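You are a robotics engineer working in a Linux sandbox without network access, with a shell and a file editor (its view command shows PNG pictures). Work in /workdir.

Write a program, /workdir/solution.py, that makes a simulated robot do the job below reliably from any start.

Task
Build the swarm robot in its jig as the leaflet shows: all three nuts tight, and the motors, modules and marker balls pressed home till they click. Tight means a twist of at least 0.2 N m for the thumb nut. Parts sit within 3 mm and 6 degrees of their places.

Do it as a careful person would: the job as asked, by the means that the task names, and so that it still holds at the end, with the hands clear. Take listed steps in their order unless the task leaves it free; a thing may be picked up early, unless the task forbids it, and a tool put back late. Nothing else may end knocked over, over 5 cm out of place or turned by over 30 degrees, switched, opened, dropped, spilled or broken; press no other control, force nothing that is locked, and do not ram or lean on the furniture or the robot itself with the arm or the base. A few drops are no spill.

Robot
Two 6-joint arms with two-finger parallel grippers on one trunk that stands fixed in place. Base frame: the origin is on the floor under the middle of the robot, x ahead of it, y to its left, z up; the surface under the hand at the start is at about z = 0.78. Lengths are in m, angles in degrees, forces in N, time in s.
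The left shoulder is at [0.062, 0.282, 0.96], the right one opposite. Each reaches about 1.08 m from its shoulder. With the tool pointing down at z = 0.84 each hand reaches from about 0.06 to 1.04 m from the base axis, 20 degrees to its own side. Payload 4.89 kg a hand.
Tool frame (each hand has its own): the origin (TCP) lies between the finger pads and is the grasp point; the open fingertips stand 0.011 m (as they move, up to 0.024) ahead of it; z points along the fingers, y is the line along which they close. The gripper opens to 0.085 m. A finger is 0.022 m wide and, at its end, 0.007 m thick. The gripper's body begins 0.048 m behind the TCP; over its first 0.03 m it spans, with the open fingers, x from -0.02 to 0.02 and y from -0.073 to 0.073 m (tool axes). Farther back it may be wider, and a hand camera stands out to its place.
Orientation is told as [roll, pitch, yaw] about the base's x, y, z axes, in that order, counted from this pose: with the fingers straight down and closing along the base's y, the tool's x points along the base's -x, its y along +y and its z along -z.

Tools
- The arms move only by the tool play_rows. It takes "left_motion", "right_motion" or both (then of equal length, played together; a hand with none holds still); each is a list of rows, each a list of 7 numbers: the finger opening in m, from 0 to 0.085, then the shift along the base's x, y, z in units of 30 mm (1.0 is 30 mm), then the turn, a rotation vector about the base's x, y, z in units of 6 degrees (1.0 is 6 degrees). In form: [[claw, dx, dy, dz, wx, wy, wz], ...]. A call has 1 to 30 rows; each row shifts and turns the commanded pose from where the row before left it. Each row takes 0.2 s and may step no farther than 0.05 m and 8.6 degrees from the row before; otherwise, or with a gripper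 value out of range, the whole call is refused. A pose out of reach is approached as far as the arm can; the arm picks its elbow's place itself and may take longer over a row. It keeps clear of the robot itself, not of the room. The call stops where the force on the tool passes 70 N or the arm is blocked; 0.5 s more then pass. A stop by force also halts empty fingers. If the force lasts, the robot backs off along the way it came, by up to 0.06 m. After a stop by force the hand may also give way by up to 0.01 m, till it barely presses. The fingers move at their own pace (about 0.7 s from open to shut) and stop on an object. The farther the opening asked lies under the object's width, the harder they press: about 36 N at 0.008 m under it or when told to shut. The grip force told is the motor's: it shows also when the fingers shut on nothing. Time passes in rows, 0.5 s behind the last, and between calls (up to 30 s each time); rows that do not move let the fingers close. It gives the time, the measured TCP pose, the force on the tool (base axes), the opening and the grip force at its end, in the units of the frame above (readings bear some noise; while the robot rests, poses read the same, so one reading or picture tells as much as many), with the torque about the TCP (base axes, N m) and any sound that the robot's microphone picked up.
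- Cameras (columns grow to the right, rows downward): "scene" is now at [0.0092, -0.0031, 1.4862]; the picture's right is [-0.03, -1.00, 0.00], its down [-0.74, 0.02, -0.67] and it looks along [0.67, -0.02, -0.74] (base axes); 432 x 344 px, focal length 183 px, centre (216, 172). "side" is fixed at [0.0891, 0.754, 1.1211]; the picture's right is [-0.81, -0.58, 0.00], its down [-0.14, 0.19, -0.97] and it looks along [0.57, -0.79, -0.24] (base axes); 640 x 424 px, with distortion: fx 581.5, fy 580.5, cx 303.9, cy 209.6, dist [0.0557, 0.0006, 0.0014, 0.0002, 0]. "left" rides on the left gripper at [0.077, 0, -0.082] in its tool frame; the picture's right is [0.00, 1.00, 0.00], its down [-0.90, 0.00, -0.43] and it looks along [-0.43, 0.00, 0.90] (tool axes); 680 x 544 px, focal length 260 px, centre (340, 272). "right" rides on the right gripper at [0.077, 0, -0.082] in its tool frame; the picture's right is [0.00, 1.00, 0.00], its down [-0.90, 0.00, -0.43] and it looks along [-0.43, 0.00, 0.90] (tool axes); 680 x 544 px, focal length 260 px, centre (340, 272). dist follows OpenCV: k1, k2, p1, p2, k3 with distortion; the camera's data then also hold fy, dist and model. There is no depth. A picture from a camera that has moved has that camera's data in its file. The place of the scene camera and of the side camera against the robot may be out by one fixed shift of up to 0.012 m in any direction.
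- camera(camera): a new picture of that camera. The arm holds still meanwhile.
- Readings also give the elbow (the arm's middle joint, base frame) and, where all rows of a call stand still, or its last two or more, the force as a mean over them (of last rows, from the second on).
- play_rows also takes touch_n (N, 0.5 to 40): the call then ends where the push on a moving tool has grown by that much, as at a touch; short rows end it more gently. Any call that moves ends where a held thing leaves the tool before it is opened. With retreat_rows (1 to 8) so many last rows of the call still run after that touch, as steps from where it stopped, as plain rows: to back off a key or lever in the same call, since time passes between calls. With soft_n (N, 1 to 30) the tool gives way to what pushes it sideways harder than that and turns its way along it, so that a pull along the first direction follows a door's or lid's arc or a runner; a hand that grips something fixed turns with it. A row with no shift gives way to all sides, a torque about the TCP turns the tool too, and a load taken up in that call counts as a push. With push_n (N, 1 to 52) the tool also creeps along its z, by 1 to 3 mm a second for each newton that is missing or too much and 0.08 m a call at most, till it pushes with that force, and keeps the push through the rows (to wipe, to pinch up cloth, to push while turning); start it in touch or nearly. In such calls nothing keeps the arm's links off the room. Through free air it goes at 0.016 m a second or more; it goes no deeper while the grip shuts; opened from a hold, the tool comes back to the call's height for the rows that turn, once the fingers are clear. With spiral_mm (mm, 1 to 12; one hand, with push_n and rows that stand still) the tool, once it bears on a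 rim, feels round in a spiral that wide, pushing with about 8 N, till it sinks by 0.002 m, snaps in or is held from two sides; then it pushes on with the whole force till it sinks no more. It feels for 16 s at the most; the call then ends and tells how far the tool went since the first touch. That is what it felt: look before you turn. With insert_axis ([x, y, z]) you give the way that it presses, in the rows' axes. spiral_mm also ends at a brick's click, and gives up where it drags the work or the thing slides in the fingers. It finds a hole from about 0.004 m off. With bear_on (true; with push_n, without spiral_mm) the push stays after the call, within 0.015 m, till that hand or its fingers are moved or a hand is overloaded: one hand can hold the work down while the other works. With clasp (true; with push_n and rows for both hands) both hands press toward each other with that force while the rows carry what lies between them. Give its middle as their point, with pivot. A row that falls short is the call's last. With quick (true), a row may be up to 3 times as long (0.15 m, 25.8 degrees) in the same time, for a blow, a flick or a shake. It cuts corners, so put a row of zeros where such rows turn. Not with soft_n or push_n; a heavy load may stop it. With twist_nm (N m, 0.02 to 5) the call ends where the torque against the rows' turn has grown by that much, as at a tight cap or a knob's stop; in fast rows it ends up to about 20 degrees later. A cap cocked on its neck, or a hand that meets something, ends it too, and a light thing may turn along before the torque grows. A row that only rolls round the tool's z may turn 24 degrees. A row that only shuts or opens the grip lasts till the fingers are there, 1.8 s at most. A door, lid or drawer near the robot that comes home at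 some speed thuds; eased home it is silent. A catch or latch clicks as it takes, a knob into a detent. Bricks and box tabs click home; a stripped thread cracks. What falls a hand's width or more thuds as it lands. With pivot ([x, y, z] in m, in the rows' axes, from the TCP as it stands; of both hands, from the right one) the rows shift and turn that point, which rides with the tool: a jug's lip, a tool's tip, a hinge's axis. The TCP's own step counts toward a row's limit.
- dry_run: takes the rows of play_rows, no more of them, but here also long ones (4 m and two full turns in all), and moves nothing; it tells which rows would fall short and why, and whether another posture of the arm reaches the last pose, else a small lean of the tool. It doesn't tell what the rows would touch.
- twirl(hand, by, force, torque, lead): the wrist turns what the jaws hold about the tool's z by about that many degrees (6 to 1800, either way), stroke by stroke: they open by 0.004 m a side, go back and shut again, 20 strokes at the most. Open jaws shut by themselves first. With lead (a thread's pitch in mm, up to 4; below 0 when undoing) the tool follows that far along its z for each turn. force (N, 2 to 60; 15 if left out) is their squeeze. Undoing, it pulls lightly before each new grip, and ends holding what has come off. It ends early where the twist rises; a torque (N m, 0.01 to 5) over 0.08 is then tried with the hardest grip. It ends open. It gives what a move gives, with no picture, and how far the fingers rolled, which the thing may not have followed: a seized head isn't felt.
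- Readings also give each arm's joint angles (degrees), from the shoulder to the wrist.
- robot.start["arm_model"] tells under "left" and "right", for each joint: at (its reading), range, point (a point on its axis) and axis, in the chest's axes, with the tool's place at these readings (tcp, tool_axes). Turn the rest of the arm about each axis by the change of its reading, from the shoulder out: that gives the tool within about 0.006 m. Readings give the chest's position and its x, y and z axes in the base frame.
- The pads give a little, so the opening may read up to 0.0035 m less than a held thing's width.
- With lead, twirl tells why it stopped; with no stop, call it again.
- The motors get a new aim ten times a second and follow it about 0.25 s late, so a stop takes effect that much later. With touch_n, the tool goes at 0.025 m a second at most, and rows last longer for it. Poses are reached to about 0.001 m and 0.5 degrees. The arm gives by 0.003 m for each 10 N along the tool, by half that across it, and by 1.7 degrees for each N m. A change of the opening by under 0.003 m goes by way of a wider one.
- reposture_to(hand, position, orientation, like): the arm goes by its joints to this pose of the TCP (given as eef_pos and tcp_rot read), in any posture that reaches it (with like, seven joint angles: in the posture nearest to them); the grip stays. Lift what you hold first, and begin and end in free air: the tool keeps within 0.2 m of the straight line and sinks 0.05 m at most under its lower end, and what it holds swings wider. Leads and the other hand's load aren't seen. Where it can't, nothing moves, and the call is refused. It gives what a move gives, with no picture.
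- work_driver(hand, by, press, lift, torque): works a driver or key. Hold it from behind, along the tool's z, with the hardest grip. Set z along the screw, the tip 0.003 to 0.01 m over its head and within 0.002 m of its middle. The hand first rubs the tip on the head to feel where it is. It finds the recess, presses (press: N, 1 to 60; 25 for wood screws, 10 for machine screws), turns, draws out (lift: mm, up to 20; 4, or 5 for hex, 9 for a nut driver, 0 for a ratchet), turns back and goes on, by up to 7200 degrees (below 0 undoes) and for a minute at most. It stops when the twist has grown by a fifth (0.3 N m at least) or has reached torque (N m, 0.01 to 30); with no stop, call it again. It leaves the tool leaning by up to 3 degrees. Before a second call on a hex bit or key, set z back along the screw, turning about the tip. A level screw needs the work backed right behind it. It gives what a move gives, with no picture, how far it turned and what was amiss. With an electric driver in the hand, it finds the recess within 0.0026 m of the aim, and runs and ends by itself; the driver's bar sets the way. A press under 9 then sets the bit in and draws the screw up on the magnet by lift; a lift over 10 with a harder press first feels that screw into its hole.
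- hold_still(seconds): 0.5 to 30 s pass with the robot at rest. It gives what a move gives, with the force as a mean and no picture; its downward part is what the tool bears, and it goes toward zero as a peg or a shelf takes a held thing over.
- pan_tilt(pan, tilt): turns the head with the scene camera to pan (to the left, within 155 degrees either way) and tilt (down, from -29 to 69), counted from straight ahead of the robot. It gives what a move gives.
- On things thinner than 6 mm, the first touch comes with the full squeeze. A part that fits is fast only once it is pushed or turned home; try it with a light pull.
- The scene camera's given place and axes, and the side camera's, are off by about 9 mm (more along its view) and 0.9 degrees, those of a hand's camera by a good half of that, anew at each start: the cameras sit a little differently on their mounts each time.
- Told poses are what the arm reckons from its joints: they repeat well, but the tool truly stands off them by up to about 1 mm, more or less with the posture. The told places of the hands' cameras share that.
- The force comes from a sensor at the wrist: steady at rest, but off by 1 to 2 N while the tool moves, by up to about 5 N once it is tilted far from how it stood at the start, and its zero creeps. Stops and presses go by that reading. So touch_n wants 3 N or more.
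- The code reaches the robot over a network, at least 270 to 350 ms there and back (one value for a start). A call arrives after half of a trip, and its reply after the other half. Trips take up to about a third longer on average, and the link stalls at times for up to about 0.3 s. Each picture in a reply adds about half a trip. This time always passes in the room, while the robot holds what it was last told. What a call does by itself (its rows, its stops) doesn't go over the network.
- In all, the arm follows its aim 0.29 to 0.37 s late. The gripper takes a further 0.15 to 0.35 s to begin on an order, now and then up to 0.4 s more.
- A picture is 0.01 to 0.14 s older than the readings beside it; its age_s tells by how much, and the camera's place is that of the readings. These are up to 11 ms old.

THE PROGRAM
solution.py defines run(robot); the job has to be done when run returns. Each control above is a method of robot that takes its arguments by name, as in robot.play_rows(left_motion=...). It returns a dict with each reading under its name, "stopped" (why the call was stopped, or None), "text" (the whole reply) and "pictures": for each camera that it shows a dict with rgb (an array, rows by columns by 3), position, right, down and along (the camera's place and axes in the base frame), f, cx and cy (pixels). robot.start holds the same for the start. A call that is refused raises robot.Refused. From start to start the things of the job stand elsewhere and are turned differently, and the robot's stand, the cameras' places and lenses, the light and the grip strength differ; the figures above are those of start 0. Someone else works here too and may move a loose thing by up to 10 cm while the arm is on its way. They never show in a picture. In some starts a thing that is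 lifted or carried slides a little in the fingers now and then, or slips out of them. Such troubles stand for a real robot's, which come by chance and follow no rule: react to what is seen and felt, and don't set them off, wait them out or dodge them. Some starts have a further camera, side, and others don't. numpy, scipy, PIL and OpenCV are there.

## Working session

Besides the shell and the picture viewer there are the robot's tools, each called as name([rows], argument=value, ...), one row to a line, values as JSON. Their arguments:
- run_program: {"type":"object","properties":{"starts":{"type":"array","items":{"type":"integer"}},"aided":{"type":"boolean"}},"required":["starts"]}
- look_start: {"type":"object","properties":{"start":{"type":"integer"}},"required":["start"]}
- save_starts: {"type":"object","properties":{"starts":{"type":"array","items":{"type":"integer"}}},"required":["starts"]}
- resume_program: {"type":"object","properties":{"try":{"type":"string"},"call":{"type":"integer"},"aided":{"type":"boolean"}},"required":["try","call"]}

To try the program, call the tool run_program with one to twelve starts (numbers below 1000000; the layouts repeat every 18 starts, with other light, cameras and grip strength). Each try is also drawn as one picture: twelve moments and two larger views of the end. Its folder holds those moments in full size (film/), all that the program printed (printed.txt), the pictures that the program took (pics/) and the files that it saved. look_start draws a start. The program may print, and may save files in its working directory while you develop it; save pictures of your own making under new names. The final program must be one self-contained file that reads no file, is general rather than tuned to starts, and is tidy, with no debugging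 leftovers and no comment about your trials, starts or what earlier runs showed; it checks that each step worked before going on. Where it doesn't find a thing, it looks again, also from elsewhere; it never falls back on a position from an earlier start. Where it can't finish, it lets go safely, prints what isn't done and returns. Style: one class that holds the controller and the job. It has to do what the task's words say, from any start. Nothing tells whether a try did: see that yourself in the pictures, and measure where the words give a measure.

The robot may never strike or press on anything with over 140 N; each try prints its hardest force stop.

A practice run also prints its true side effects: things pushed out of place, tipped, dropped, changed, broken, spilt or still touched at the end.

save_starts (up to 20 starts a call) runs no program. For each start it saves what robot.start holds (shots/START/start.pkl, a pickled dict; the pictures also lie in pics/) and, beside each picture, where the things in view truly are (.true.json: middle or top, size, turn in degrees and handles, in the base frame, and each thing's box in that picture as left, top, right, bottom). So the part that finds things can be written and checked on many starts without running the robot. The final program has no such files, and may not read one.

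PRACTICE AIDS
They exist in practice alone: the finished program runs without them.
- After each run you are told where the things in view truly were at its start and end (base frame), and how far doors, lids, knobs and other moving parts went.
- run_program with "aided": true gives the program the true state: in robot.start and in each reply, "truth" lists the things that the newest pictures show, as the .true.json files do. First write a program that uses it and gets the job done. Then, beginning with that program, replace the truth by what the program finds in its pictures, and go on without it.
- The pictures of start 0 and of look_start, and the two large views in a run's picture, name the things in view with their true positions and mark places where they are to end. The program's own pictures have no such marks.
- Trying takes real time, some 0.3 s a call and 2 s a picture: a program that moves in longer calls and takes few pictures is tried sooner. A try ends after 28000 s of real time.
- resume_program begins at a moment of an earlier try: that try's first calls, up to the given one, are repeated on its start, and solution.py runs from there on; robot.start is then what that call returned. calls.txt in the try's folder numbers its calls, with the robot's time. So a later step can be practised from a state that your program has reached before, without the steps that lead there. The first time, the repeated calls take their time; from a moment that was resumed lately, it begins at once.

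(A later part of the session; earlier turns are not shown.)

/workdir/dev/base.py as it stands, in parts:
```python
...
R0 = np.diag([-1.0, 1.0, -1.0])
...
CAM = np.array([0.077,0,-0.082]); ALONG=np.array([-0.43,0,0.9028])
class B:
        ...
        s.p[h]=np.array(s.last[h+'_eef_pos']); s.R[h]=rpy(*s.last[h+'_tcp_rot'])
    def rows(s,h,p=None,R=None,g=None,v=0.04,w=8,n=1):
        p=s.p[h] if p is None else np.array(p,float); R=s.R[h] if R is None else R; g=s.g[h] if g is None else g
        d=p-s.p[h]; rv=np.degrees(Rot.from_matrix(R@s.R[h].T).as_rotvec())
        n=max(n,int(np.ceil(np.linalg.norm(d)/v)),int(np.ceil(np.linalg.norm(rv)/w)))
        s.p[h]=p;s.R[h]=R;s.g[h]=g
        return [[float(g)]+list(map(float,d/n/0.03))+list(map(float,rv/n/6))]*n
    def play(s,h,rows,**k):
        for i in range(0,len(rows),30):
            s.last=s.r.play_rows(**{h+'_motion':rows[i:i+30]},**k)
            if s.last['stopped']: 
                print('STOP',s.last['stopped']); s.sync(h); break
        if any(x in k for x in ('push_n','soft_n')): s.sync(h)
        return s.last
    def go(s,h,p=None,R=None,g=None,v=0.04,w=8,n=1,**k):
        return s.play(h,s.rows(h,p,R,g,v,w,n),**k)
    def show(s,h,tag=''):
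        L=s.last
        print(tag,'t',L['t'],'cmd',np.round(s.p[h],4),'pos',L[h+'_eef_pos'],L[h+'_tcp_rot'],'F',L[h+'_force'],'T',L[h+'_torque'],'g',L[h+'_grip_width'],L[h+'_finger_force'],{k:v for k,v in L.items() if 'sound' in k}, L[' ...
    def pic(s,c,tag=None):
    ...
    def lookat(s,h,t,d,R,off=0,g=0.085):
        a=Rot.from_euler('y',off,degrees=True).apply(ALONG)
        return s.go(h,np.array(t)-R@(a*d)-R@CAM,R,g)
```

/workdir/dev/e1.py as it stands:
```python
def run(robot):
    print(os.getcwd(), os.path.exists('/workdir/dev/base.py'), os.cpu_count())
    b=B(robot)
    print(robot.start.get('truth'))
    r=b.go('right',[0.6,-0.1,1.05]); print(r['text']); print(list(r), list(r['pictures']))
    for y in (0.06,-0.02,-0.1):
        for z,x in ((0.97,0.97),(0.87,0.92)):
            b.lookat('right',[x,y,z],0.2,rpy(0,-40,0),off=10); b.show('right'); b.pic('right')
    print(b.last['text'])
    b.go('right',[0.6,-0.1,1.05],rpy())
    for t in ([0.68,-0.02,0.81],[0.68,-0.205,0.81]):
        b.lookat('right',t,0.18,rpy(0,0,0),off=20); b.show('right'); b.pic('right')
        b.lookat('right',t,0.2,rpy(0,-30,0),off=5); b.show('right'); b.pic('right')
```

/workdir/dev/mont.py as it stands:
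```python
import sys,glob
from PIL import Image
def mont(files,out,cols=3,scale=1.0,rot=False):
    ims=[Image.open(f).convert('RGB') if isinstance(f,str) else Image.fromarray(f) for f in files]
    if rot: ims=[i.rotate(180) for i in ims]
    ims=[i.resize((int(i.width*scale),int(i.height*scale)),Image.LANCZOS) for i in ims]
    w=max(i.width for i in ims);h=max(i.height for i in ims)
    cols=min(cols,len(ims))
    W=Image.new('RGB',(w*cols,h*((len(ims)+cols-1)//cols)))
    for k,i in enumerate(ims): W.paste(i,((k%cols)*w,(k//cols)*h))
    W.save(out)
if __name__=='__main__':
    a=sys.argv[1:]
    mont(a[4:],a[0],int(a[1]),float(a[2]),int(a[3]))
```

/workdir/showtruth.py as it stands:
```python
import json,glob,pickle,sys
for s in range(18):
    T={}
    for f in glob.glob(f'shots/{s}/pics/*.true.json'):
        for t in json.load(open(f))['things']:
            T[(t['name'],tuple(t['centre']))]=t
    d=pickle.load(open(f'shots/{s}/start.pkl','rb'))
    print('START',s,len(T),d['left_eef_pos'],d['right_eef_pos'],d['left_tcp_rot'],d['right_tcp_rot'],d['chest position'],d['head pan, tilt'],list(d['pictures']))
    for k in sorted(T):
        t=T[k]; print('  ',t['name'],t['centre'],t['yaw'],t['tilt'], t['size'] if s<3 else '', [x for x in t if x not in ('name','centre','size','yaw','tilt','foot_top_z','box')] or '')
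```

run_program(starts=[0,2,12,14], aided=true)

```text
start 0: the program ran to its end; ended at 208 s after 136 calls; force stops 0; side effects: none; picture: runs/004_start0/film.png
truly, at the start (base frame, m): battery pack middle [0.685, 0.324, 0.8], turned -166.0 degrees; spacer middle [0.833, 0.124, 0.787], turned -90.0 degrees; spacer middle [0.788, 0.052, 0.807], turned -62.0 degrees; spacer middle [0.802, 0.261, 0.807], turned -138.0 degrees; circuit board middle [0.68, -0.205, 0.82], turned -90.0 degrees; gear motor middle [0.541, 0.307, 0.801], turned -165.0 degrees; gear motor middle [0.565, -0.392, 0.806], turned 110.0 degrees; thumb nut middle [0.526, 0.108, 0.787], turned -78.0 degrees; thumb nut middle [0.52, -0.046, 0.787], turned -125.0 degrees; thumb nut middle [0.646, 0.418, 0.787], turned 120.0 degrees; radio module middle [0.54, 0.178, 0.794], turned 73.0 degrees; sensor module middle [0.779, -0.438, 0.794], turned -168.0 degrees; marker ball middle [0.642, -0.357, 0.802], turned 110.0 degrees; marker ball middle [0.666, -0.434, 0.789], turned 175.0 degrees; marker ball middle [0.789, -0.095, 0.802], turned 114.0 degrees; robot chassis middle [0.68, -0.02, 0.823], turned -90.0 degrees
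truly, at the end (base frame, m): battery pack middle [0.685, 0.324, 0.8], turned -166.0 degrees; spacer middle [0.833, 0.124, 0.787], turned -90.0 degrees; spacer middle [0.788, 0.052, 0.807], turned -62.0 degrees; spacer middle [0.802, 0.261, 0.807], turned -138.0 degrees; circuit board middle [0.68, -0.205, 0.82], turned -90.0 degrees; gear motor middle [0.541, 0.307, 0.801], turned -165.0 degrees; gear motor middle [0.565, -0.392, 0.806], turned 110.0 degrees; thumb nut middle [0.526, 0.108, 0.787], turned -78.0 degrees; thumb nut middle [0.52, -0.046, 0.787], turned -125.0 degrees; thumb nut middle [0.646, 0.418, 0.787], turned 120.0 degrees; radio module middle [0.54, 0.178, 0.794], turned 73.0 degrees; sensor module middle [0.779, -0.438, 0.794], turned -168.0 degrees; marker ball middle [0.642, -0.357, 0.802], turned 110.0 degrees; marker ball middle [0.666, -0.434, 0.789], turned 175.0 degrees; marker ball middle [0.789, -0.095, 0.802], turned 114.0 degrees; robot chassis middle [0.68, -0.02, 0.823], turned -90.0 degrees
begin 1798035379.5430303
cal 30.131901025772095 36.7
cal 105.1718361377716 142.6
end 152.36665654182434 208.0

start 2: the program ran to its end; ended at 206 s after 136 calls; force stops 0; side effects: none; picture: runs/004_start2/film.png
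truly, at the start (base frame, m): battery pack middle [0.689, 0.449, 0.8], turned -170.0 degrees; spacer middle [0.79, 0.217, 0.807], turned 177.0 degrees; spacer middle [0.525, -0.01, 0.787], turned 90.0 degrees; spacer middle [0.778, 0.26, 0.807], turned 13.0 degrees; circuit board middle [0.68, -0.105, 0.82], turned -90.0 degrees; gear motor middle [0.736, 0.354, 0.805], turned -159.0 degrees; gear motor middle [0.789, -0.316, 0.801], turned -83.0 degrees; thumb nut middle [0.541, 0.071, 0.791], turned 96.0 degrees; thumb nut middle [0.528, 0.262, 0.787], turned 146.0 degrees; thumb nut middle [0.802, 0.118, 0.796], turned -152.0 degrees; radio module middle [0.762, 0.219, 0.803], turned 87.0 degrees; sensor module middle [0.716, -0.35, 0.792], turned 10.0 degrees; marker ball middle [0.67, -0.25, 0.802], turned -151.0 degrees; marker ball middle [0.599, -0.353, 0.793], turned -1.0 degrees; marker ball middle [0.723, -0.251, 0.802], turned 56.0 degrees; robot chassis middle [0.68, 0.08, 0.823], turned -90.0 degrees
truly, at the end (base frame, m): battery pack middle [0.689, 0.449, 0.8], turned -170.0 degrees; spacer middle [0.79, 0.217, 0.807], turned 177.0 degrees; spacer middle [0.525, -0.01, 0.787], turned 90.0 degrees; spacer middle [0.778, 0.26, 0.807], turned 13.0 degrees; circuit board middle [0.68, -0.105, 0.82], turned -90.0 degrees; gear motor middle [0.736, 0.354, 0.805], turned -159.0 degrees; gear motor middle [0.789, -0.316, 0.801], turned -83.0 degrees; thumb nut middle [0.541, 0.071, 0.791], turned 96.0 degrees; thumb nut middle [0.528, 0.262, 0.787], turned 146.0 degrees; thumb nut middle [0.802, 0.118, 0.796], turned -152.0 degrees; radio module middle [0.762, 0.219, 0.803], turned 87.0 degrees; sensor module middle [0.716, -0.35, 0.792], turned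 10.0 degrees; marker ball middle [0.67, -0.25, 0.802], turned -151.0 degrees; marker ball middle [0.599, -0.353, 0.793], turned -1.0 degrees; marker ball middle [0.723, -0.251, 0.802], turned 56.0 degrees; robot chassis middle [0.68, 0.08, 0.823], turned -90.0 degrees
begin 1798035380.7594852
cal 29.90197491645813 37.1
cal 104.19262313842773 141.0
end 151.78591346740723 205.7

start 12: the program ran to its end; ended at 189 s after 136 calls; force stops 0; side effects: none; picture: runs/004_start12/film.png
truly, at the start (base frame, m): battery pack middle [0.493, 0.116, 0.799], turned 117.0 degrees; spacer middle [0.49, 0.352, 0.798], turned 115.0 degrees; spacer middle [0.679, 0.361, 0.807], turned -149.0 degrees; spacer middle [0.529, -0.109, 0.807], turned -36.0 degrees; circuit board middle [0.63, -0.205, 0.82], turned -90.0 degrees; gear motor middle [0.665, 0.25, 0.805], turned 0.0 degrees; gear motor middle [0.492, -0.357, 0.801], turned -4.0 degrees; thumb nut middle [0.573, 0.1, 0.796], turned 120.0 degrees; thumb nut middle [0.531, 0.269, 0.796], turned 107.0 degrees; thumb nut middle [0.561, 0.393, 0.792], turned -174.0 degrees; radio module middle [0.742, 0.067, 0.803], turned 82.0 degrees; sensor module middle [0.514, -0.3, 0.803], turned -116.0 degrees; marker ball middle [0.684, -0.452, 0.793], turned 149.0 degrees; marker ball middle [0.496, -0.455, 0.793], turned -15.0 degrees; marker ball middle [0.586, -0.352, 0.802], turned -124.0 degrees; robot chassis middle [0.63, -0.02, 0.823], turned -90.0 degrees
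truly, at the end (base frame, m): battery pack middle [0.493, 0.116, 0.799], turned 117.0 degrees; spacer middle [0.49, 0.352, 0.798], turned 115.0 degrees; spacer middle [0.679, 0.361, 0.807], turned -149.0 degrees; spacer middle [0.529, -0.109, 0.807], turned -36.0 degrees; circuit board middle [0.63, -0.205, 0.82], turned -90.0 degrees; gear motor middle [0.665, 0.25, 0.805], turned 0.0 degrees; gear motor middle [0.492, -0.357, 0.801], turned -4.0 degrees; thumb nut middle [0.573, 0.1, 0.796], turned 120.0 degrees; thumb nut middle [0.531, 0.269, 0.796], turned 107.0 degrees; thumb nut middle [0.561, 0.393, 0.792], turned -174.0 degrees; radio module middle [0.742, 0.067, 0.803], turned 82.0 degrees; sensor module middle [0.514, -0.3, 0.803], turned -116.0 degrees; marker ball middle [0.684, -0.452, 0.793], turned 149.0 degrees; marker ball middle [0.496, -0.455, 0.793], turned -15.0 degrees; marker ball middle [0.586, -0.352, 0.802], turned -124.0 degrees
begin 1798035369.3858652
cal 30.36479663848877 35.6
cal 92.64070224761963 122.1
end 141.1428632736206 188.8

start 14: the program ran to its end; ended at 202 s after 126 calls; force stops 0; side effects: none; picture: runs/004_start14/film.png
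truly, at the start (base frame, m): battery pack middle [0.675, 0.417, 0.8], turned -7.0 degrees; spacer middle [0.544, 0.5, 0.787], turned -162.0 degrees; spacer middle [0.712, 0.468, 0.807], turned -140.0 degrees; spacer middle [0.524, 0.159, 0.798], turned -47.0 degrees; circuit board middle [0.68, -0.105, 0.82], turned -90.0 degrees; gear motor middle [0.544, 0.408, 0.801], turned 173.0 degrees; gear motor middle [0.549, -0.233, 0.801], turned -31.0 degrees; thumb nut middle [0.775, 0.35, 0.796], turned -94.0 degrees; thumb nut middle [0.659, 0.226, 0.796], turned 113.0 degrees; thumb nut middle [0.555, 0.323, 0.796], turned 178.0 degrees; radio module middle [0.645, 0.469, 0.803], turned -176.0 degrees; sensor module middle [0.694, -0.347, 0.786], turned -167.0 degrees; marker ball middle [0.809, -0.153, 0.802], turned -82.0 degrees; marker ball middle [0.659, -0.234, 0.802], turned 94.0 degrees; marker ball middle [0.525, 0.019, 0.793], turned 53.0 degrees; robot chassis middle [0.68, 0.08, 0.823], turned -90.0 degrees
truly, at the end (base frame, m): battery pack middle [0.675, 0.417, 0.8], turned -7.0 degrees; spacer middle [0.544, 0.5, 0.787], turned -162.0 degrees; spacer middle [0.712, 0.468, 0.807], turned -141.0 degrees; spacer middle [0.524, 0.159, 0.798], turned -47.0 degrees; circuit board middle [0.68, -0.105, 0.82], turned -90.0 degrees; gear motor middle [0.544, 0.408, 0.801], turned 173.0 degrees; gear motor middle [0.549, -0.233, 0.801], turned -31.0 degrees; thumb nut middle [0.775, 0.35, 0.796], turned -94.0 degrees; thumb nut middle [0.659, 0.226, 0.796], turned 113.0 degrees; thumb nut middle [0.555, 0.323, 0.796], turned 178.0 degrees; radio module middle [0.645, 0.469, 0.803], turned -176.0 degrees; sensor module middle [0.694, -0.347, 0.786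], turned -167.0 degrees; marker ball middle [0.809, -0.153, 0.802], turned -82.0 degrees; marker ball middle [0.659, -0.234, 0.802], turned 94.0 degrees; marker ball middle [0.525, 0.019, 0.793], turned 53.0 degrees
begin 1798035381.9472609
cal 29.531959056854248 37.1
cal 89.06952738761902 124.0
end 145.96567130088806 201.5
```

```bash
cd /workdir; ls runs/004*/ | grep -v cal | grep -E 'pkl|runs' | cut -c3- | sed 's/.pkl//' | awk '!s[substr($0,5) d]++{print} /start/{d=$0}' | tr '\n' ' '
```

```text
ns/004_start0/: 009_gearmotor94_right 013_thumbnut0_right 017_sensormodule0_right 021_markerball0_right 025_markerball80_right 037_batterypack0_left 041_spacer0_left 045_gearmotor21_left 049_thumbnut0_left 053_radiomodule0_left ns/004_start12/: 009_spacer0_right 013_gearmotor21_right 017_sensormodule0_right 021_markerball0_right 033_batterypack14_left 037_spacer0_left 041_gearmotor12_left 045_thumbnut0_left 049_thumbnut90_left 053_radiomodule0_left ns/004_start14/: 009_gearmotor21_right 013_sensormodule90_right 017_markerball0_right 029_batterypack0_left 033_spacer90_left 037_spacer0_left 041_gearmotor21_left 045_thumbnut0_left 049_radiomodule0_left ns/004_start2/: 009_spacer90_right 013_gearmotor3_right 017_thumbnut43_right 021_sensormodule90_right 025_markerball0_right 037_batterypack0_left 041_spacer0_left 045_gearmotor12_left 049_thumbnut0_left 053_radiomodule0_left 
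```

```bash
cd /workdir; cat > dev/util.py <<'E'
import pickle,glob,numpy as np,cv2,os,sys,json
from mont import mont
def load(f):
    r=pickle.load(open(f,'rb')); h=list(r['pictures'])[0]; p=r['pictures'][h]; p['hand']=h; p['truth']=r.get('truth'); p['last']=r.get('last'); p['file']=f
    return p
def proj(p,X):
    d=np.asarray(X,float)-p['position']; z=d@p['along']
    return np.stack([p['cx']+p['f']*(d@p['right'])/z,p['cy']+p['f']*(d@p['down'])/z],-1)
def crop(im,c,r,size):
    k=size/(2*r)
    M=np.array([[-k,0,size/2+k*c[0]],[0,-k,size/2+k*c[1]]])
    return cv2.warpAffine(im,M,(size,size),flags=cv2.INTER_CUBIC)
E
cat > dev/v1.py <<'E'
from util import *
out=[]
for a in sys.argv[3:]:
    s,n,r=a.split(':')
    for f in sorted(glob.glob(f'runs/004_start{s}/p_*{n}*'))[:4]:
        p=load(f); out.append(crop(p['rgb'],(340,236),int(r),int(sys.argv[2])))
mont(out,'pics/m.png',int(sys.argv[1]))
E
python3 dev/v1.py 4 380 0:gearmotor94:95 12:gearmotor12:95 0:battery:100
```

```text
(no output)
```

View /workdir/pics/m.png

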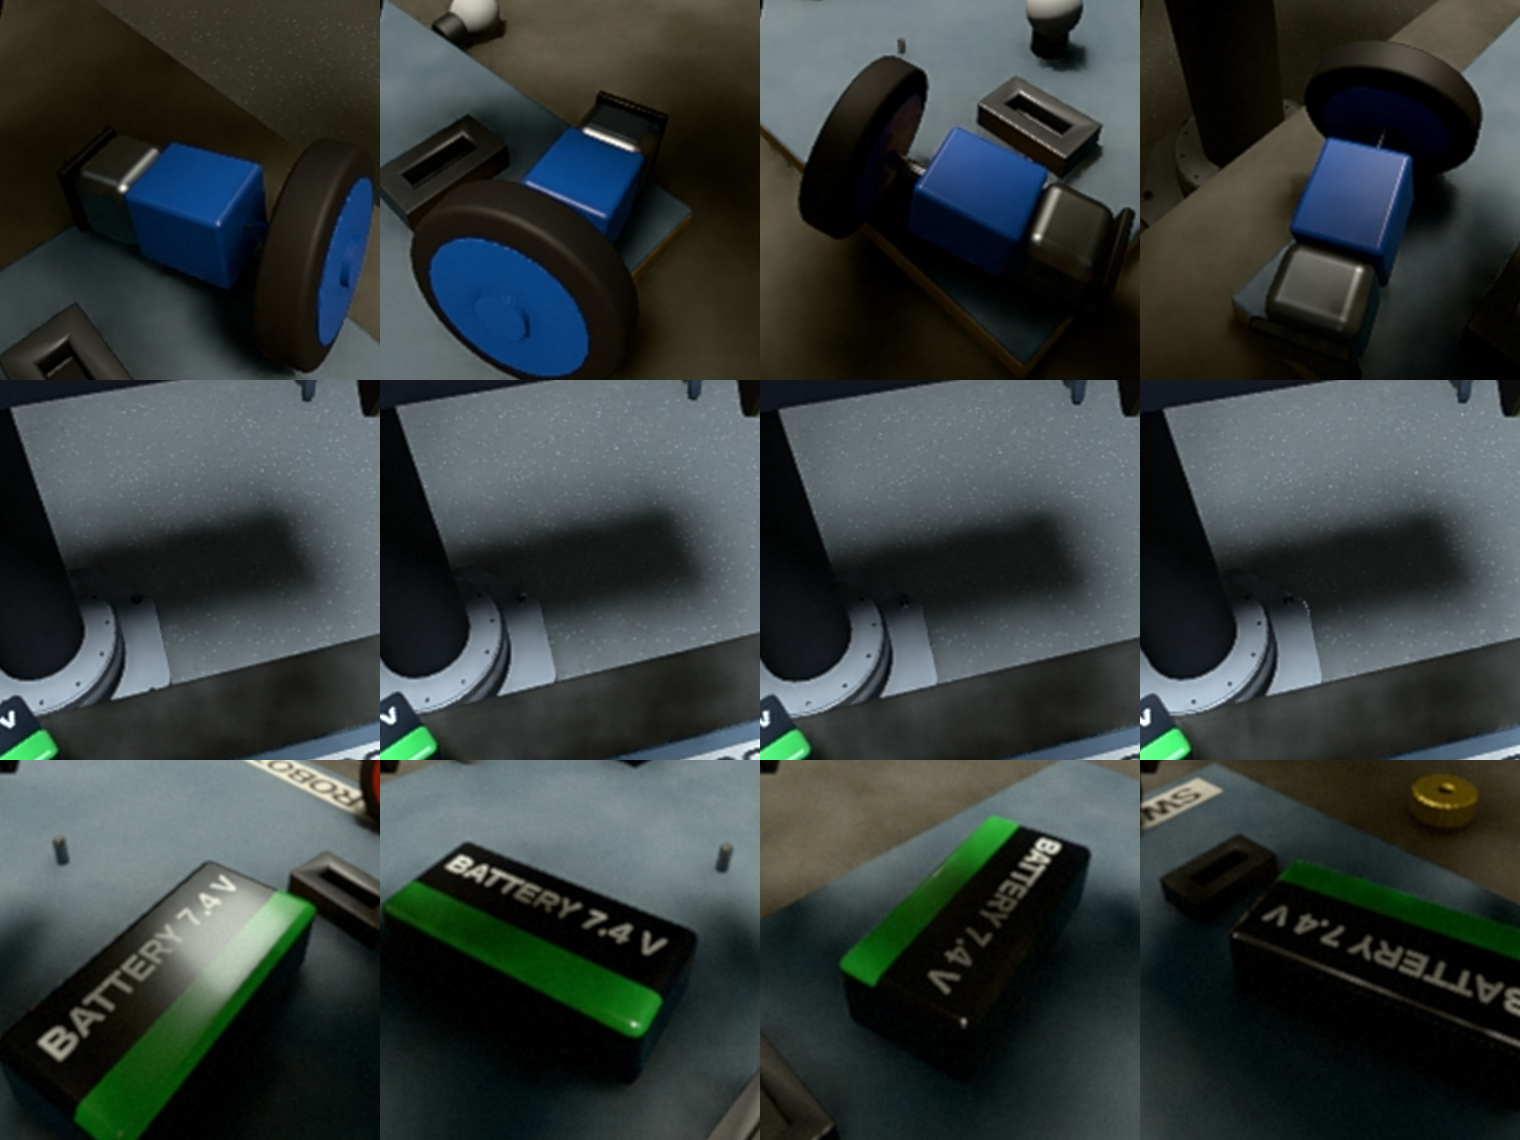

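```bash
cd /workdir; cat > dev/t.py <<'E'
from util import *
for f in sorted(glob.glob('runs/004_start12/p_0[345]*'))[2:18]:
    p=load(f);L=p['last'];print(f[-28:],L['t'],L['left_eef_pos'],L['left_tcp_rot'],L['left_joint angles'],{k:v for k,v in L.items() if not k.startswith(('left_','right_','chest','head','t'))})
E
python3 dev/t.py; python3 dev/v1.py 8 220 0:markerball80:42 0:markerball0:42 0:sensor:48 0:radio:48 14:sensormodule90:48 2:sensormodule90:48 0:thumbnut0:42 2:thumbnut43:42 0:spacer0:50 2:spacer90:50
```

```text
4_start12/p_032_cal_left.pkl 122.1 [0.629, -0.0289, 0.9259] [0.2, -15.1, -90.4] [22.9, 31.6, 0.0, 84.6, 122.3, 76.2, -66.7] {'stopped': None, "left joints allow a turn about the tool's z of": [100.0, -240.0]}
p_033_batterypack14_left.pkl 126.0 [0.4759, 0.0979, 0.8475] [0.2, -20.0, -130.2] [14.3, 18.8, 0.0, 115.2, 125.1, 72.0, -117.2] {'stopped': None, "left joints allow a turn about the tool's z of": [50.0, -290.0]}
p_034_batterypack14_left.pkl 129.6 [0.5093, 0.099, 0.8479] [0.0, -20.2, -45.0] [17.3, 17.8, 0.0, 127.1, 162.9, 80.8, -26.2] {'stopped': None, "left joints allow a turn about the tool's z of": [140.0, -200.0]}
p_035_batterypack14_left.pkl 133.4 [0.5092, 0.134, 0.8476] [0.2, -20.2, 44.9] [26.6, 20.2, 0.0, 118.7, 145.4, 109.2, 70.4] {'stopped': None, "left joints allow a turn about the tool's z of": [240.0, -100.0]}
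p_036_batterypack14_left.pkl 136.9 [0.4761, 0.1353, 0.8475] [0.2, -20.3, 129.9] [23.3, 23.4, 0.0, 105.1, 110.1, 98.8, 154.6] {'stopped': None, "left joints allow a turn about the tool's z of": [330.0, -20.0]}
art12/p_037_spacer0_left.pkl 142.0 [0.4732, 0.2064, 0.8879] [1.2, -20.1, 164.1] [10.9, 15.2, 0.0, 109.0, 104.1, 90.5, 175.3] {'stopped': None, 'left hand out of reach, approached as far as the arm can': 'row 2 (row 2: joint 6 at its end (1 is at the shoulder); short by 0.039 m and 1.0 degrees)', "left joints allow a turn about the tool's z of": [350.0, 0.0]}
art12/p_038_spacer0_left.pkl 143.6 [0.4745, 0.2075, 0.8878] [1.7, -20.0, 164.5] [10.4, 15.2, 0.0, 109.1, 104.2, 90.0, 175.2] {'stopped': None, 'left hand out of reach, approached as far as the arm can': 'row 1 (row 1: joint 6 at its end (1 is at the shoulder); short by 0.003 m and 7.0 degrees)', "left joints allow a turn about the tool's z of": [350.0, 0.0]}
art12/p_039_spacer0_left.pkl 145.1 [0.4744, 0.2097, 0.8878] [1.7, -20.0, 165.0] [10.1, 15.0, 0.0, 109.3, 104.3, 90.0, 175.4] {'stopped': None, 'left hand out of reach, approached as far as the arm can': 'row 1 (row 1: joint 6 at its end (1 is at the shoulder); short by 0.001 m and 7.0 degrees)', "left joints allow a turn about the tool's z of": [350.0, 0.0]}
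art12/p_040_spacer0_left.pkl 146.7 [0.4743, 0.2107, 0.888] [2.2, -19.8, 165.3] [9.7, 14.8, 0.0, 109.5, 104.4, 89.5, 175.3] {'stopped': None, 'left hand out of reach, approached as far as the arm can': 'row 1 (row 1: joint 6 at its end (1 is at the shoulder); short by 0.003 m and 7.0 degrees)', "left joints allow a turn about the tool's z of": [350.0, 0.0]}
2/p_041_gearmotor12_left.pkl 150.9 [0.4682, 0.2039, 0.9349] [3.1, -19.6, 164.8] [10.3, 10.9, 0.0, 106.6, 97.7, 88.6, 175.4] {'stopped': None, 'left hand out of reach, approached as far as the arm can': 'row 2 (row 2: joint 6 at its end (1 is at the shoulder); short by 0.036 m and 1.0 degrees)', "left joints allow a turn about the tool's z of": [350.0, 0.0]}
2/p_042_gearmotor12_left.pkl 152.5 [0.4691, 0.2049, 0.9347] [3.6, -19.5, 165.2] [9.8, 10.8, 0.0, 106.7, 97.8, 88.1, 175.3] {'stopped': None, 'left hand out of reach, approached as far as the arm can': 'row 1 (row 1: joint 6 at its end (1 is at the shoulder); short by 0.003 m and 7.0 degrees)', "left joints allow a turn about the tool's z of": [350.0, 0.0]}
2/p_043_gearmotor12_left.pkl 154.1 [0.4692, 0.2071, 0.9349] [3.7, -20.0, 165.6] [9.5, 10.9, 0.0, 106.6, 97.3, 88.0, 175.4] {'stopped': None, 'left hand out of reach, approached as far as the arm can': 'row 1 (row 1: joint 6 at its end (1 is at the shoulder); short by 0.001 m and 7.0 degrees)', "left joints allow a turn about the tool's z of": [350.0, 0.0]}
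2/p_044_gearmotor12_left.pkl 155.7 [0.4691, 0.2082, 0.9349] [4.2, -19.9, 166.0] [9.1, 10.7, 0.0, 106.8, 97.4, 87.5, 175.3] {'stopped': None, 'left hand out of reach, approached as far as the arm can': 'row 1 (row 1: joint 6 at its end (1 is at the shoulder); short by 0.003 m and 7.0 degrees)', "left joints allow a turn about the tool's z of": [350.0, 0.0]}
t12/p_045_thumbnut0_left.pkl 159.9 [0.4609, 0.2013, 0.977] [5.3, -19.6, 165.6] [9.5, 7.5, 0.0, 104.0, 91.5, 86.4, 175.4] {'stopped': None, 'left hand out of reach, approached as far as the arm can': 'row 2 (row 2: joint 6 at its end (1 is at the shoulder); short by 0.04 m and 1.0 degrees)', "left joints allow a turn about the tool's z of": [350.0, 0.0]}
t12/p_046_thumbnut0_left.pkl 161.5 [0.4621, 0.2026, 0.977] [5.7, -19.5, 165.9] [9.1, 7.4, 0.0, 104.1, 91.6, 86.0, 175.3] {'stopped': None, 'left hand out of reach, approached as far as the arm can': 'row 1 (row 1: joint 6 at its end (1 is at the shoulder); short by 0.003 m and 7.0 degrees)', "left joints allow a turn about the tool's z of": [350.0, 0.0]}
t12/p_047_thumbnut0_left.pkl 163.0 [0.4621, 0.2047, 0.977] [5.6, -19.5, 166.4] [8.8, 7.2, 0.0, 104.2, 91.6, 86.0, 175.5] {'stopped': None, 'left hand out of reach, approached as far as the arm can': 'row 1 (row 1: joint 6 at its end (1 is at the shoulder); short by 0.001 m and 7.0 degrees)', "left joints allow a turn about the tool's z of": [350.0, 0.0]}
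```

View /workdir/pics/m.png

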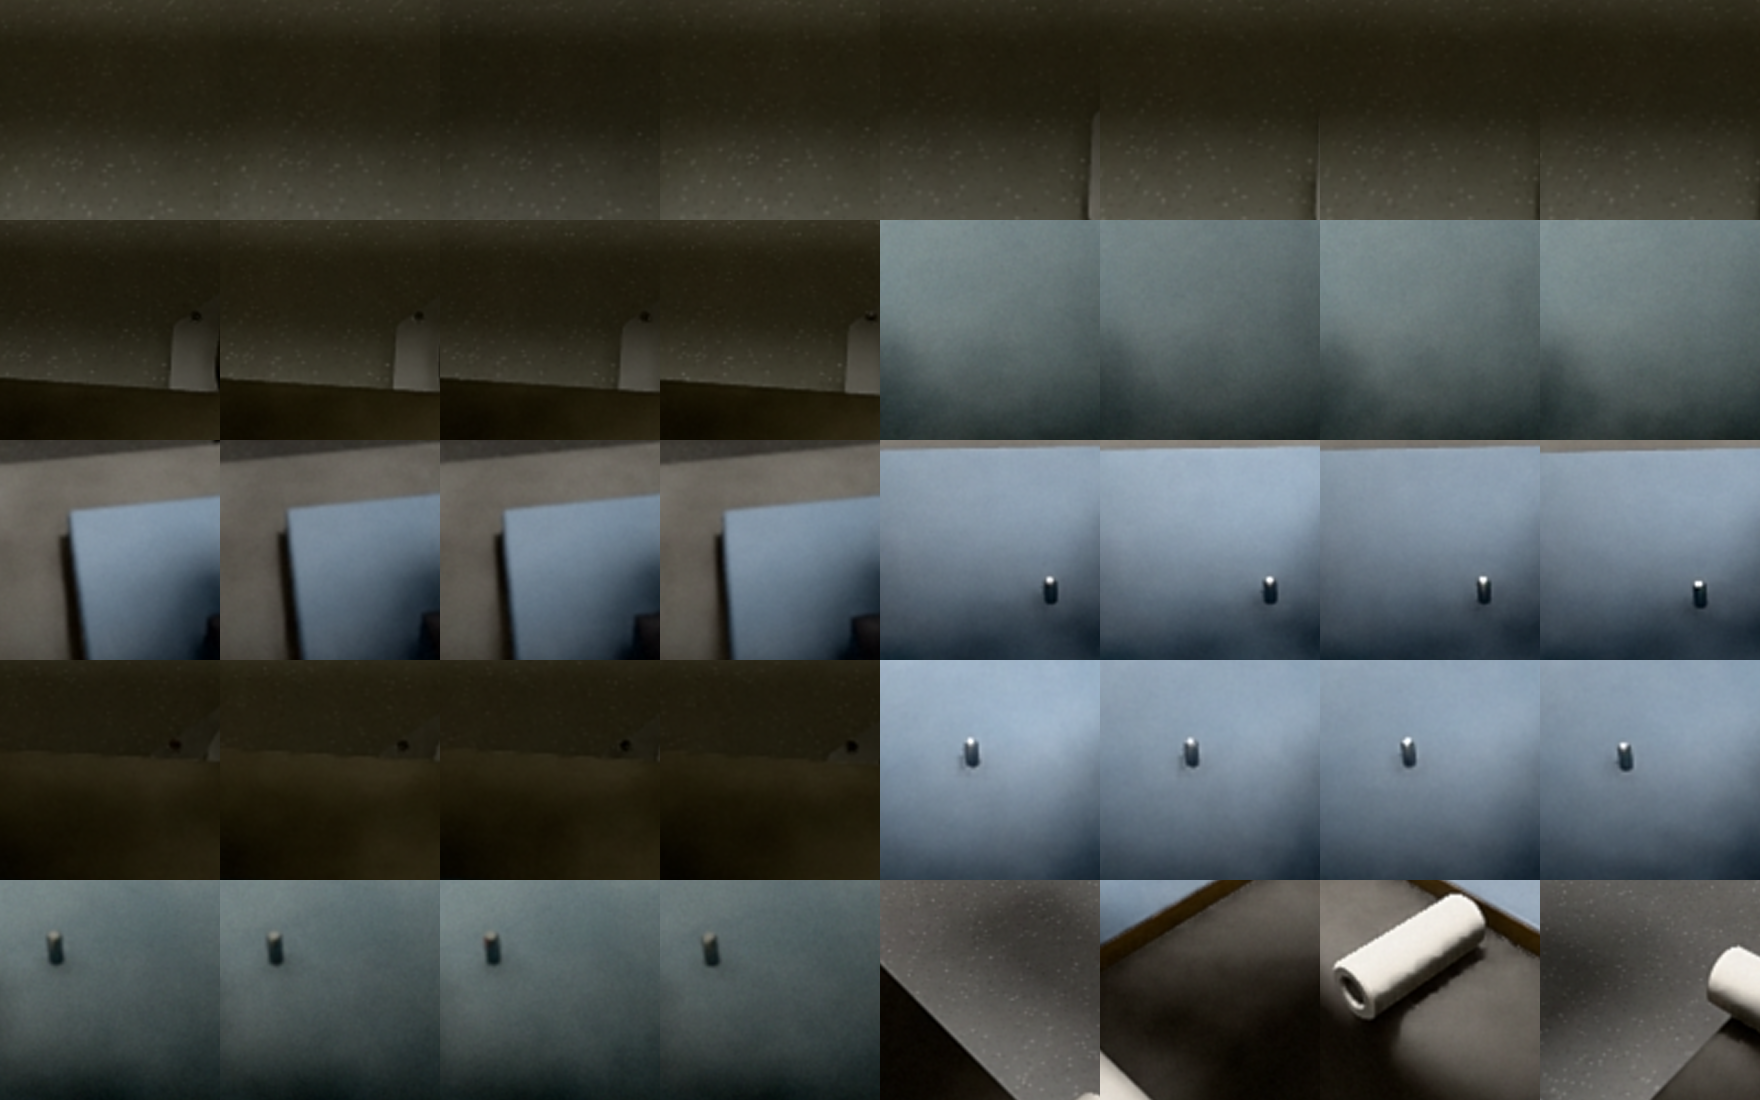

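```bash
cd /workdir
python3 - <<'E'
s=open('/workdir/dev/base.py').read()
a=s.index("    def rows("); b=s.index("    def play(")
s=s[:a]+'''    def split(s,h,p,R):
        z=R[:,2]; ax=np.cross([0,0,-1.0],z); n=np.linalg.norm(ax)
        sw=ax/max(n,1e-9)*np.arctan2(n,-z[2])
        M=Rot.from_rotvec(-sw).as_matrix()@R@R0.T
        yaw=np.arctan2(M[1,0],M[0,0])
        sg=1 if h=='left' else -1
        w=(p-0.242*z)[:2]-[0.06,0.42*sg]
        hd=np.arctan2(w[1],w[0])+sg*np.arcsin(0.134/np.linalg.norm(w))
        return sw,hd+(yaw-hd+np.pi)%(2*np.pi)-np.pi
    def rows(s,h,p=None,R=None,g=None,v=0.04,w=8,n=1):
        p=s.p[h] if p is None else np.array(p,float); R=s.R[h] if R is None else R; g=s.g[h] if g is None else g
        d=p-s.p[h]; s0,y0=s.split(h,s.p[h],s.R[h]); s1,y1=s.split(h,p,R)
        n=max(n,int(np.ceil(np.linalg.norm(d)/v)))
        while True:
            u=np.linspace(0,1,n+1)[:,None]
            Q=Rot.from_rotvec(s0+u*(s1-s0))*Rot.from_rotvec((y0+u*(y1-y0))*[0,0,1])
            rv=np.degrees((Q[1:]*Q[:-1].inv()).as_rotvec())
            if np.linalg.norm(rv,axis=1).max()<=w: break
            n+=1
        s.p[h]=p;s.R[h]=R;s.g[h]=g
        return [[float(g)]+list(map(float,d/n/0.03))+list(map(float,r/6)) for r in rv]
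'''+s[b:]
s=s.replace("if s.last['stopped']: ","if s.last['stopped'] or 'out of reach' in s.last['text']:").replace("print('STOP',s.last['stopped'])","print('STOP',s.extra())")
s=s.replace("    def show(","    def extra(s):\n        return {k:v for k,v in s.last.items() if v is not None and k not in ('t','text','truth','pictures') and not k.startswith(('left_','right_','chest','head')) and 'allow a turn' not in k}\n    def show(")
s=s.replace("{k:v for k,v in L.items() if 'sound' in k}, L['stopped'])","s.extra())")
s=s.replace("return s.go(h,np.array(t)-R@(a*d)-R@CAM,R,g)","return s.play(h,s.rows(h,np.array(t)-R@(a*d)-R@CAM,R,g)+s.rows(h,n=2))")
open('/workdir/dev/base.py','w').write(s)
E
rm -rf runs/003*; cat dev/base.py dev/e2.py > solution.py
```

```text
(no output)
```

run_program(starts=[0,2,14], aided=true)

```text
start 0: the program ran to its end; ended at 334 s after 144 calls; force stops 0; side effects: none; picture: runs/005_start0/film.png
truly, at the start (base frame, m): battery pack middle [0.685, 0.324, 0.8], turned -166.0 degrees; spacer middle [0.833, 0.124, 0.787], turned -90.0 degrees; spacer middle [0.788, 0.052, 0.807], turned -62.0 degrees; spacer middle [0.802, 0.261, 0.807], turned -138.0 degrees; circuit board middle [0.68, -0.205, 0.82], turned -90.0 degrees; gear motor middle [0.541, 0.307, 0.801], turned -165.0 degrees; gear motor middle [0.565, -0.392, 0.806], turned 110.0 degrees; thumb nut middle [0.526, 0.108, 0.787], turned -78.0 degrees; thumb nut middle [0.52, -0.046, 0.787], turned -125.0 degrees; thumb nut middle [0.646, 0.418, 0.787], turned 120.0 degrees; radio module middle [0.54, 0.178, 0.794], turned 73.0 degrees; sensor module middle [0.779, -0.438, 0.794], turned -168.0 degrees; marker ball middle [0.642, -0.357, 0.802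], turned 110.0 degrees; marker ball middle [0.666, -0.434, 0.789], turned 175.0 degrees; marker ball middle [0.789, -0.095, 0.802], turned 114.0 degrees; robot chassis middle [0.68, -0.02, 0.823], turned -90.0 degrees
truly, at the end (base frame, m): battery pack middle [0.695, 0.309, 0.8], turned -167.0 degrees; spacer middle [0.837, 0.123, 0.787], turned -90.0 degrees; spacer middle [0.796, 0.036, 0.807], turned -63.0 degrees; spacer middle [0.812, 0.245, 0.807], turned -139.0 degrees; circuit board middle [0.686, -0.22, 0.82], turned -91.0 degrees; gear motor middle [0.546, 0.3, 0.801], turned -178.0 degrees; gear motor middle [0.569, -0.406, 0.805], turned 109.0 degrees; thumb nut middle [0.526, 0.108, 0.787], turned -78.0 degrees; thumb nut middle [0.52, -0.046, 0.787], turned -125.0 degrees; thumb nut middle [0.646, 0.418, 0.787], turned 120.0 degrees; radio module middle [0.54, 0.178, 0.794], turned 73.0 degrees; sensor module middle [0.78, -0.443, 0.794], turned 180.0 degrees; marker ball middle [0.646, -0.371, 0.802], turned 110.0 degrees; marker ball middle [0.669, -0.449, 0.789], turned 174.0 degrees; marker ball middle [0.796, -0.111, 0.802], turned 114.0 degrees; robot chassis middle [0.687, -0.035, 0.823], turned -91.0 degrees
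begin 1798035663.146399
STOP {'right hand out of reach, approached as far as the arm can': 'row 7 (row 7: joint 3 at its end (1 is at the shoulder); short by 0.004 m and 1.0 degrees)'}
cal 26.78962278366089 39.3
STOP {'left hand out of reach, approached as far as the arm can': 'row 21 (row 21: joint 3 at its end (1 is at the shoulder); short by 0.008 m and 0.0 degrees)'}
STOP {'left hand out of reach, approached as far as the arm can': 'row 22 (row 22: joint 3 at its end (1 is at the shoulder); short by 0.004 m and 4.0 degrees)'}
STOP {'left hand out of reach, approached as far as the arm can': 'row 7 (row 7: joint 3 at its end (1 is at the shoulder); short by 0.025 m and 6.0 degrees)'}
cal 126.10002374649048 207.3
end 207.4519612789154 333.5

start 2: the program ran to its end; ended at 336 s after 144 calls; force stops 0; side effects: none; picture: runs/005_start2/film.png
truly, at the start (base frame, m): battery pack middle [0.689, 0.449, 0.8], turned -170.0 degrees; spacer middle [0.79, 0.217, 0.807], turned 177.0 degrees; spacer middle [0.525, -0.01, 0.787], turned 90.0 degrees; spacer middle [0.778, 0.26, 0.807], turned 13.0 degrees; circuit board middle [0.68, -0.105, 0.82], turned -90.0 degrees; gear motor middle [0.736, 0.354, 0.805], turned -159.0 degrees; gear motor middle [0.789, -0.316, 0.801], turned -83.0 degrees; thumb nut middle [0.541, 0.071, 0.791], turned 96.0 degrees; thumb nut middle [0.528, 0.262, 0.787], turned 146.0 degrees; thumb nut middle [0.802, 0.118, 0.796], turned -152.0 degrees; radio module middle [0.762, 0.219, 0.803], turned 87.0 degrees; sensor module middle [0.716, -0.35, 0.792], turned 10.0 degrees; marker ball middle [0.67, -0.25, 0.802], turned -151.0 degrees; marker ball middle [0.599, -0.353, 0.793], turned -1.0 degrees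; marker ball middle [0.723, -0.251, 0.802], turned 56.0 degrees; robot chassis middle [0.68, 0.08, 0.823], turned -90.0 degrees
truly, at the end (base frame, m): battery pack middle [0.689, 0.449, 0.8], turned -170.0 degrees; spacer middle [0.79, 0.217, 0.807], turned 177.0 degrees; spacer middle [0.525, -0.01, 0.787], turned 90.0 degrees; spacer middle [0.778, 0.26, 0.807], turned 13.0 degrees; circuit board middle [0.68, -0.105, 0.82], turned -90.0 degrees; gear motor middle [0.736, 0.354, 0.805], turned -159.0 degrees; gear motor middle [0.789, -0.316, 0.801], turned -83.0 degrees; thumb nut middle [0.541, 0.071, 0.791], turned 96.0 degrees; thumb nut middle [0.528, 0.262, 0.787], turned 146.0 degrees; thumb nut middle [0.802, 0.118, 0.796], turned -152.0 degrees; radio module middle [0.762, 0.219, 0.803], turned 87.0 degrees; sensor module middle [0.716, -0.35, 0.792], turned 10.0 degrees; marker ball middle [0.67, -0.25, 0.802], turned -151.0 degrees; marker ball middle [0.599, -0.353, 0.793], turned -1.0 degrees; marker ball middle [0.723, -0.251, 0.802], turned 56.0 degrees; robot chassis middle [0.68, 0.08, 0.823], turned -90.0 degrees
begin 1798035667.7231297
STOP {'right hand out of reach, approached as far as the arm can': 'row 7 (row 7: joint 3 at its end (1 is at the shoulder); short by 0.031 m and 7.0 degrees)'}
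cal 25.67126703262329 39.4
cal 125.27419376373291 207.8
end 204.17418122291565 336.0

start 14: the program ran to its end; ended at 313 s after 133 calls; force stops 0; side effects: none; picture: runs/005_start14/film.png
truly, at the start (base frame, m): battery pack middle [0.675, 0.417, 0.8], turned -7.0 degrees; spacer middle [0.544, 0.5, 0.787], turned -162.0 degrees; spacer middle [0.712, 0.468, 0.807], turned -140.0 degrees; spacer middle [0.524, 0.159, 0.798], turned -47.0 degrees; circuit board middle [0.68, -0.105, 0.82], turned -90.0 degrees; gear motor middle [0.544, 0.408, 0.801], turned 173.0 degrees; gear motor middle [0.549, -0.233, 0.801], turned -31.0 degrees; thumb nut middle [0.775, 0.35, 0.796], turned -94.0 degrees; thumb nut middle [0.659, 0.226, 0.796], turned 113.0 degrees; thumb nut middle [0.555, 0.323, 0.796], turned 178.0 degrees; radio module middle [0.645, 0.469, 0.803], turned -176.0 degrees; sensor module middle [0.694, -0.347, 0.786], turned -167.0 degrees; marker ball middle [0.809, -0.153, 0.802], turned -82.0 degrees; marker ball middle [0.659, -0.234, 0.802], turned 94.0 degrees; marker ball middle [0.525, 0.019, 0.793], turned 53.0 degrees; robot chassis middle [0.68, 0.08, 0.823], turned -90.0 degrees
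truly, at the end (base frame, m): battery pack middle [0.675, 0.417, 0.8], turned -7.0 degrees; spacer middle [0.544, 0.5, 0.787], turned -162.0 degrees; spacer middle [0.712, 0.468, 0.807], turned -140.0 degrees; spacer middle [0.524, 0.159, 0.798], turned -47.0 degrees; circuit board middle [0.68, -0.105, 0.82], turned -90.0 degrees; gear motor middle [0.544, 0.408, 0.801], turned 173.0 degrees; gear motor middle [0.549, -0.233, 0.801], turned -31.0 degrees; thumb nut middle [0.775, 0.35, 0.796], turned -94.0 degrees; thumb nut middle [0.659, 0.226, 0.796], turned 113.0 degrees; thumb nut middle [0.555, 0.323, 0.796], turned 178.0 degrees; radio module middle [0.645, 0.469, 0.803], turned -176.0 degrees; sensor module middle [0.694, -0.347, 0.786], turned -167.0 degrees; marker ball middle [0.809, -0.153, 0.802], turned -82.0 degrees; marker ball middle [0.659, -0.234, 0.802], turned 94.0 degrees; marker ball middle [0.525, 0.019, 0.793], turned 53.0 degrees
begin 1798035664.7153947
STOP {'right hand out of reach, approached as far as the arm can': 'row 7 (row 7: joint 3 at its end (1 is at the shoulder); short by 0.031 m and 7.0 degrees)'}
cal 25.617403507232666 39.6
cal 95.3694908618927 159.4
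end 181.32478499412537 312.5
```

```bash
cd /workdir; ls runs; R=$(ls runs | tail -1 | cut -c1-3); sed -i "s/004_/${R}_/" dev/v1.py; python3 dev/v1.py 8 220 0:markerball80:42 2:markerball0:42 0:sensor:48 2:radio:48 14:sensormodule90:48 2:sensormodule90:48 0:thumbnut0:42 2:thumbnut43:42 2:spacer0:50 2:gearmotor12:90
```

```text
002_start0
004_start0
004_start12
004_start14
004_start2
005_start0
005_start14
005_start2
```

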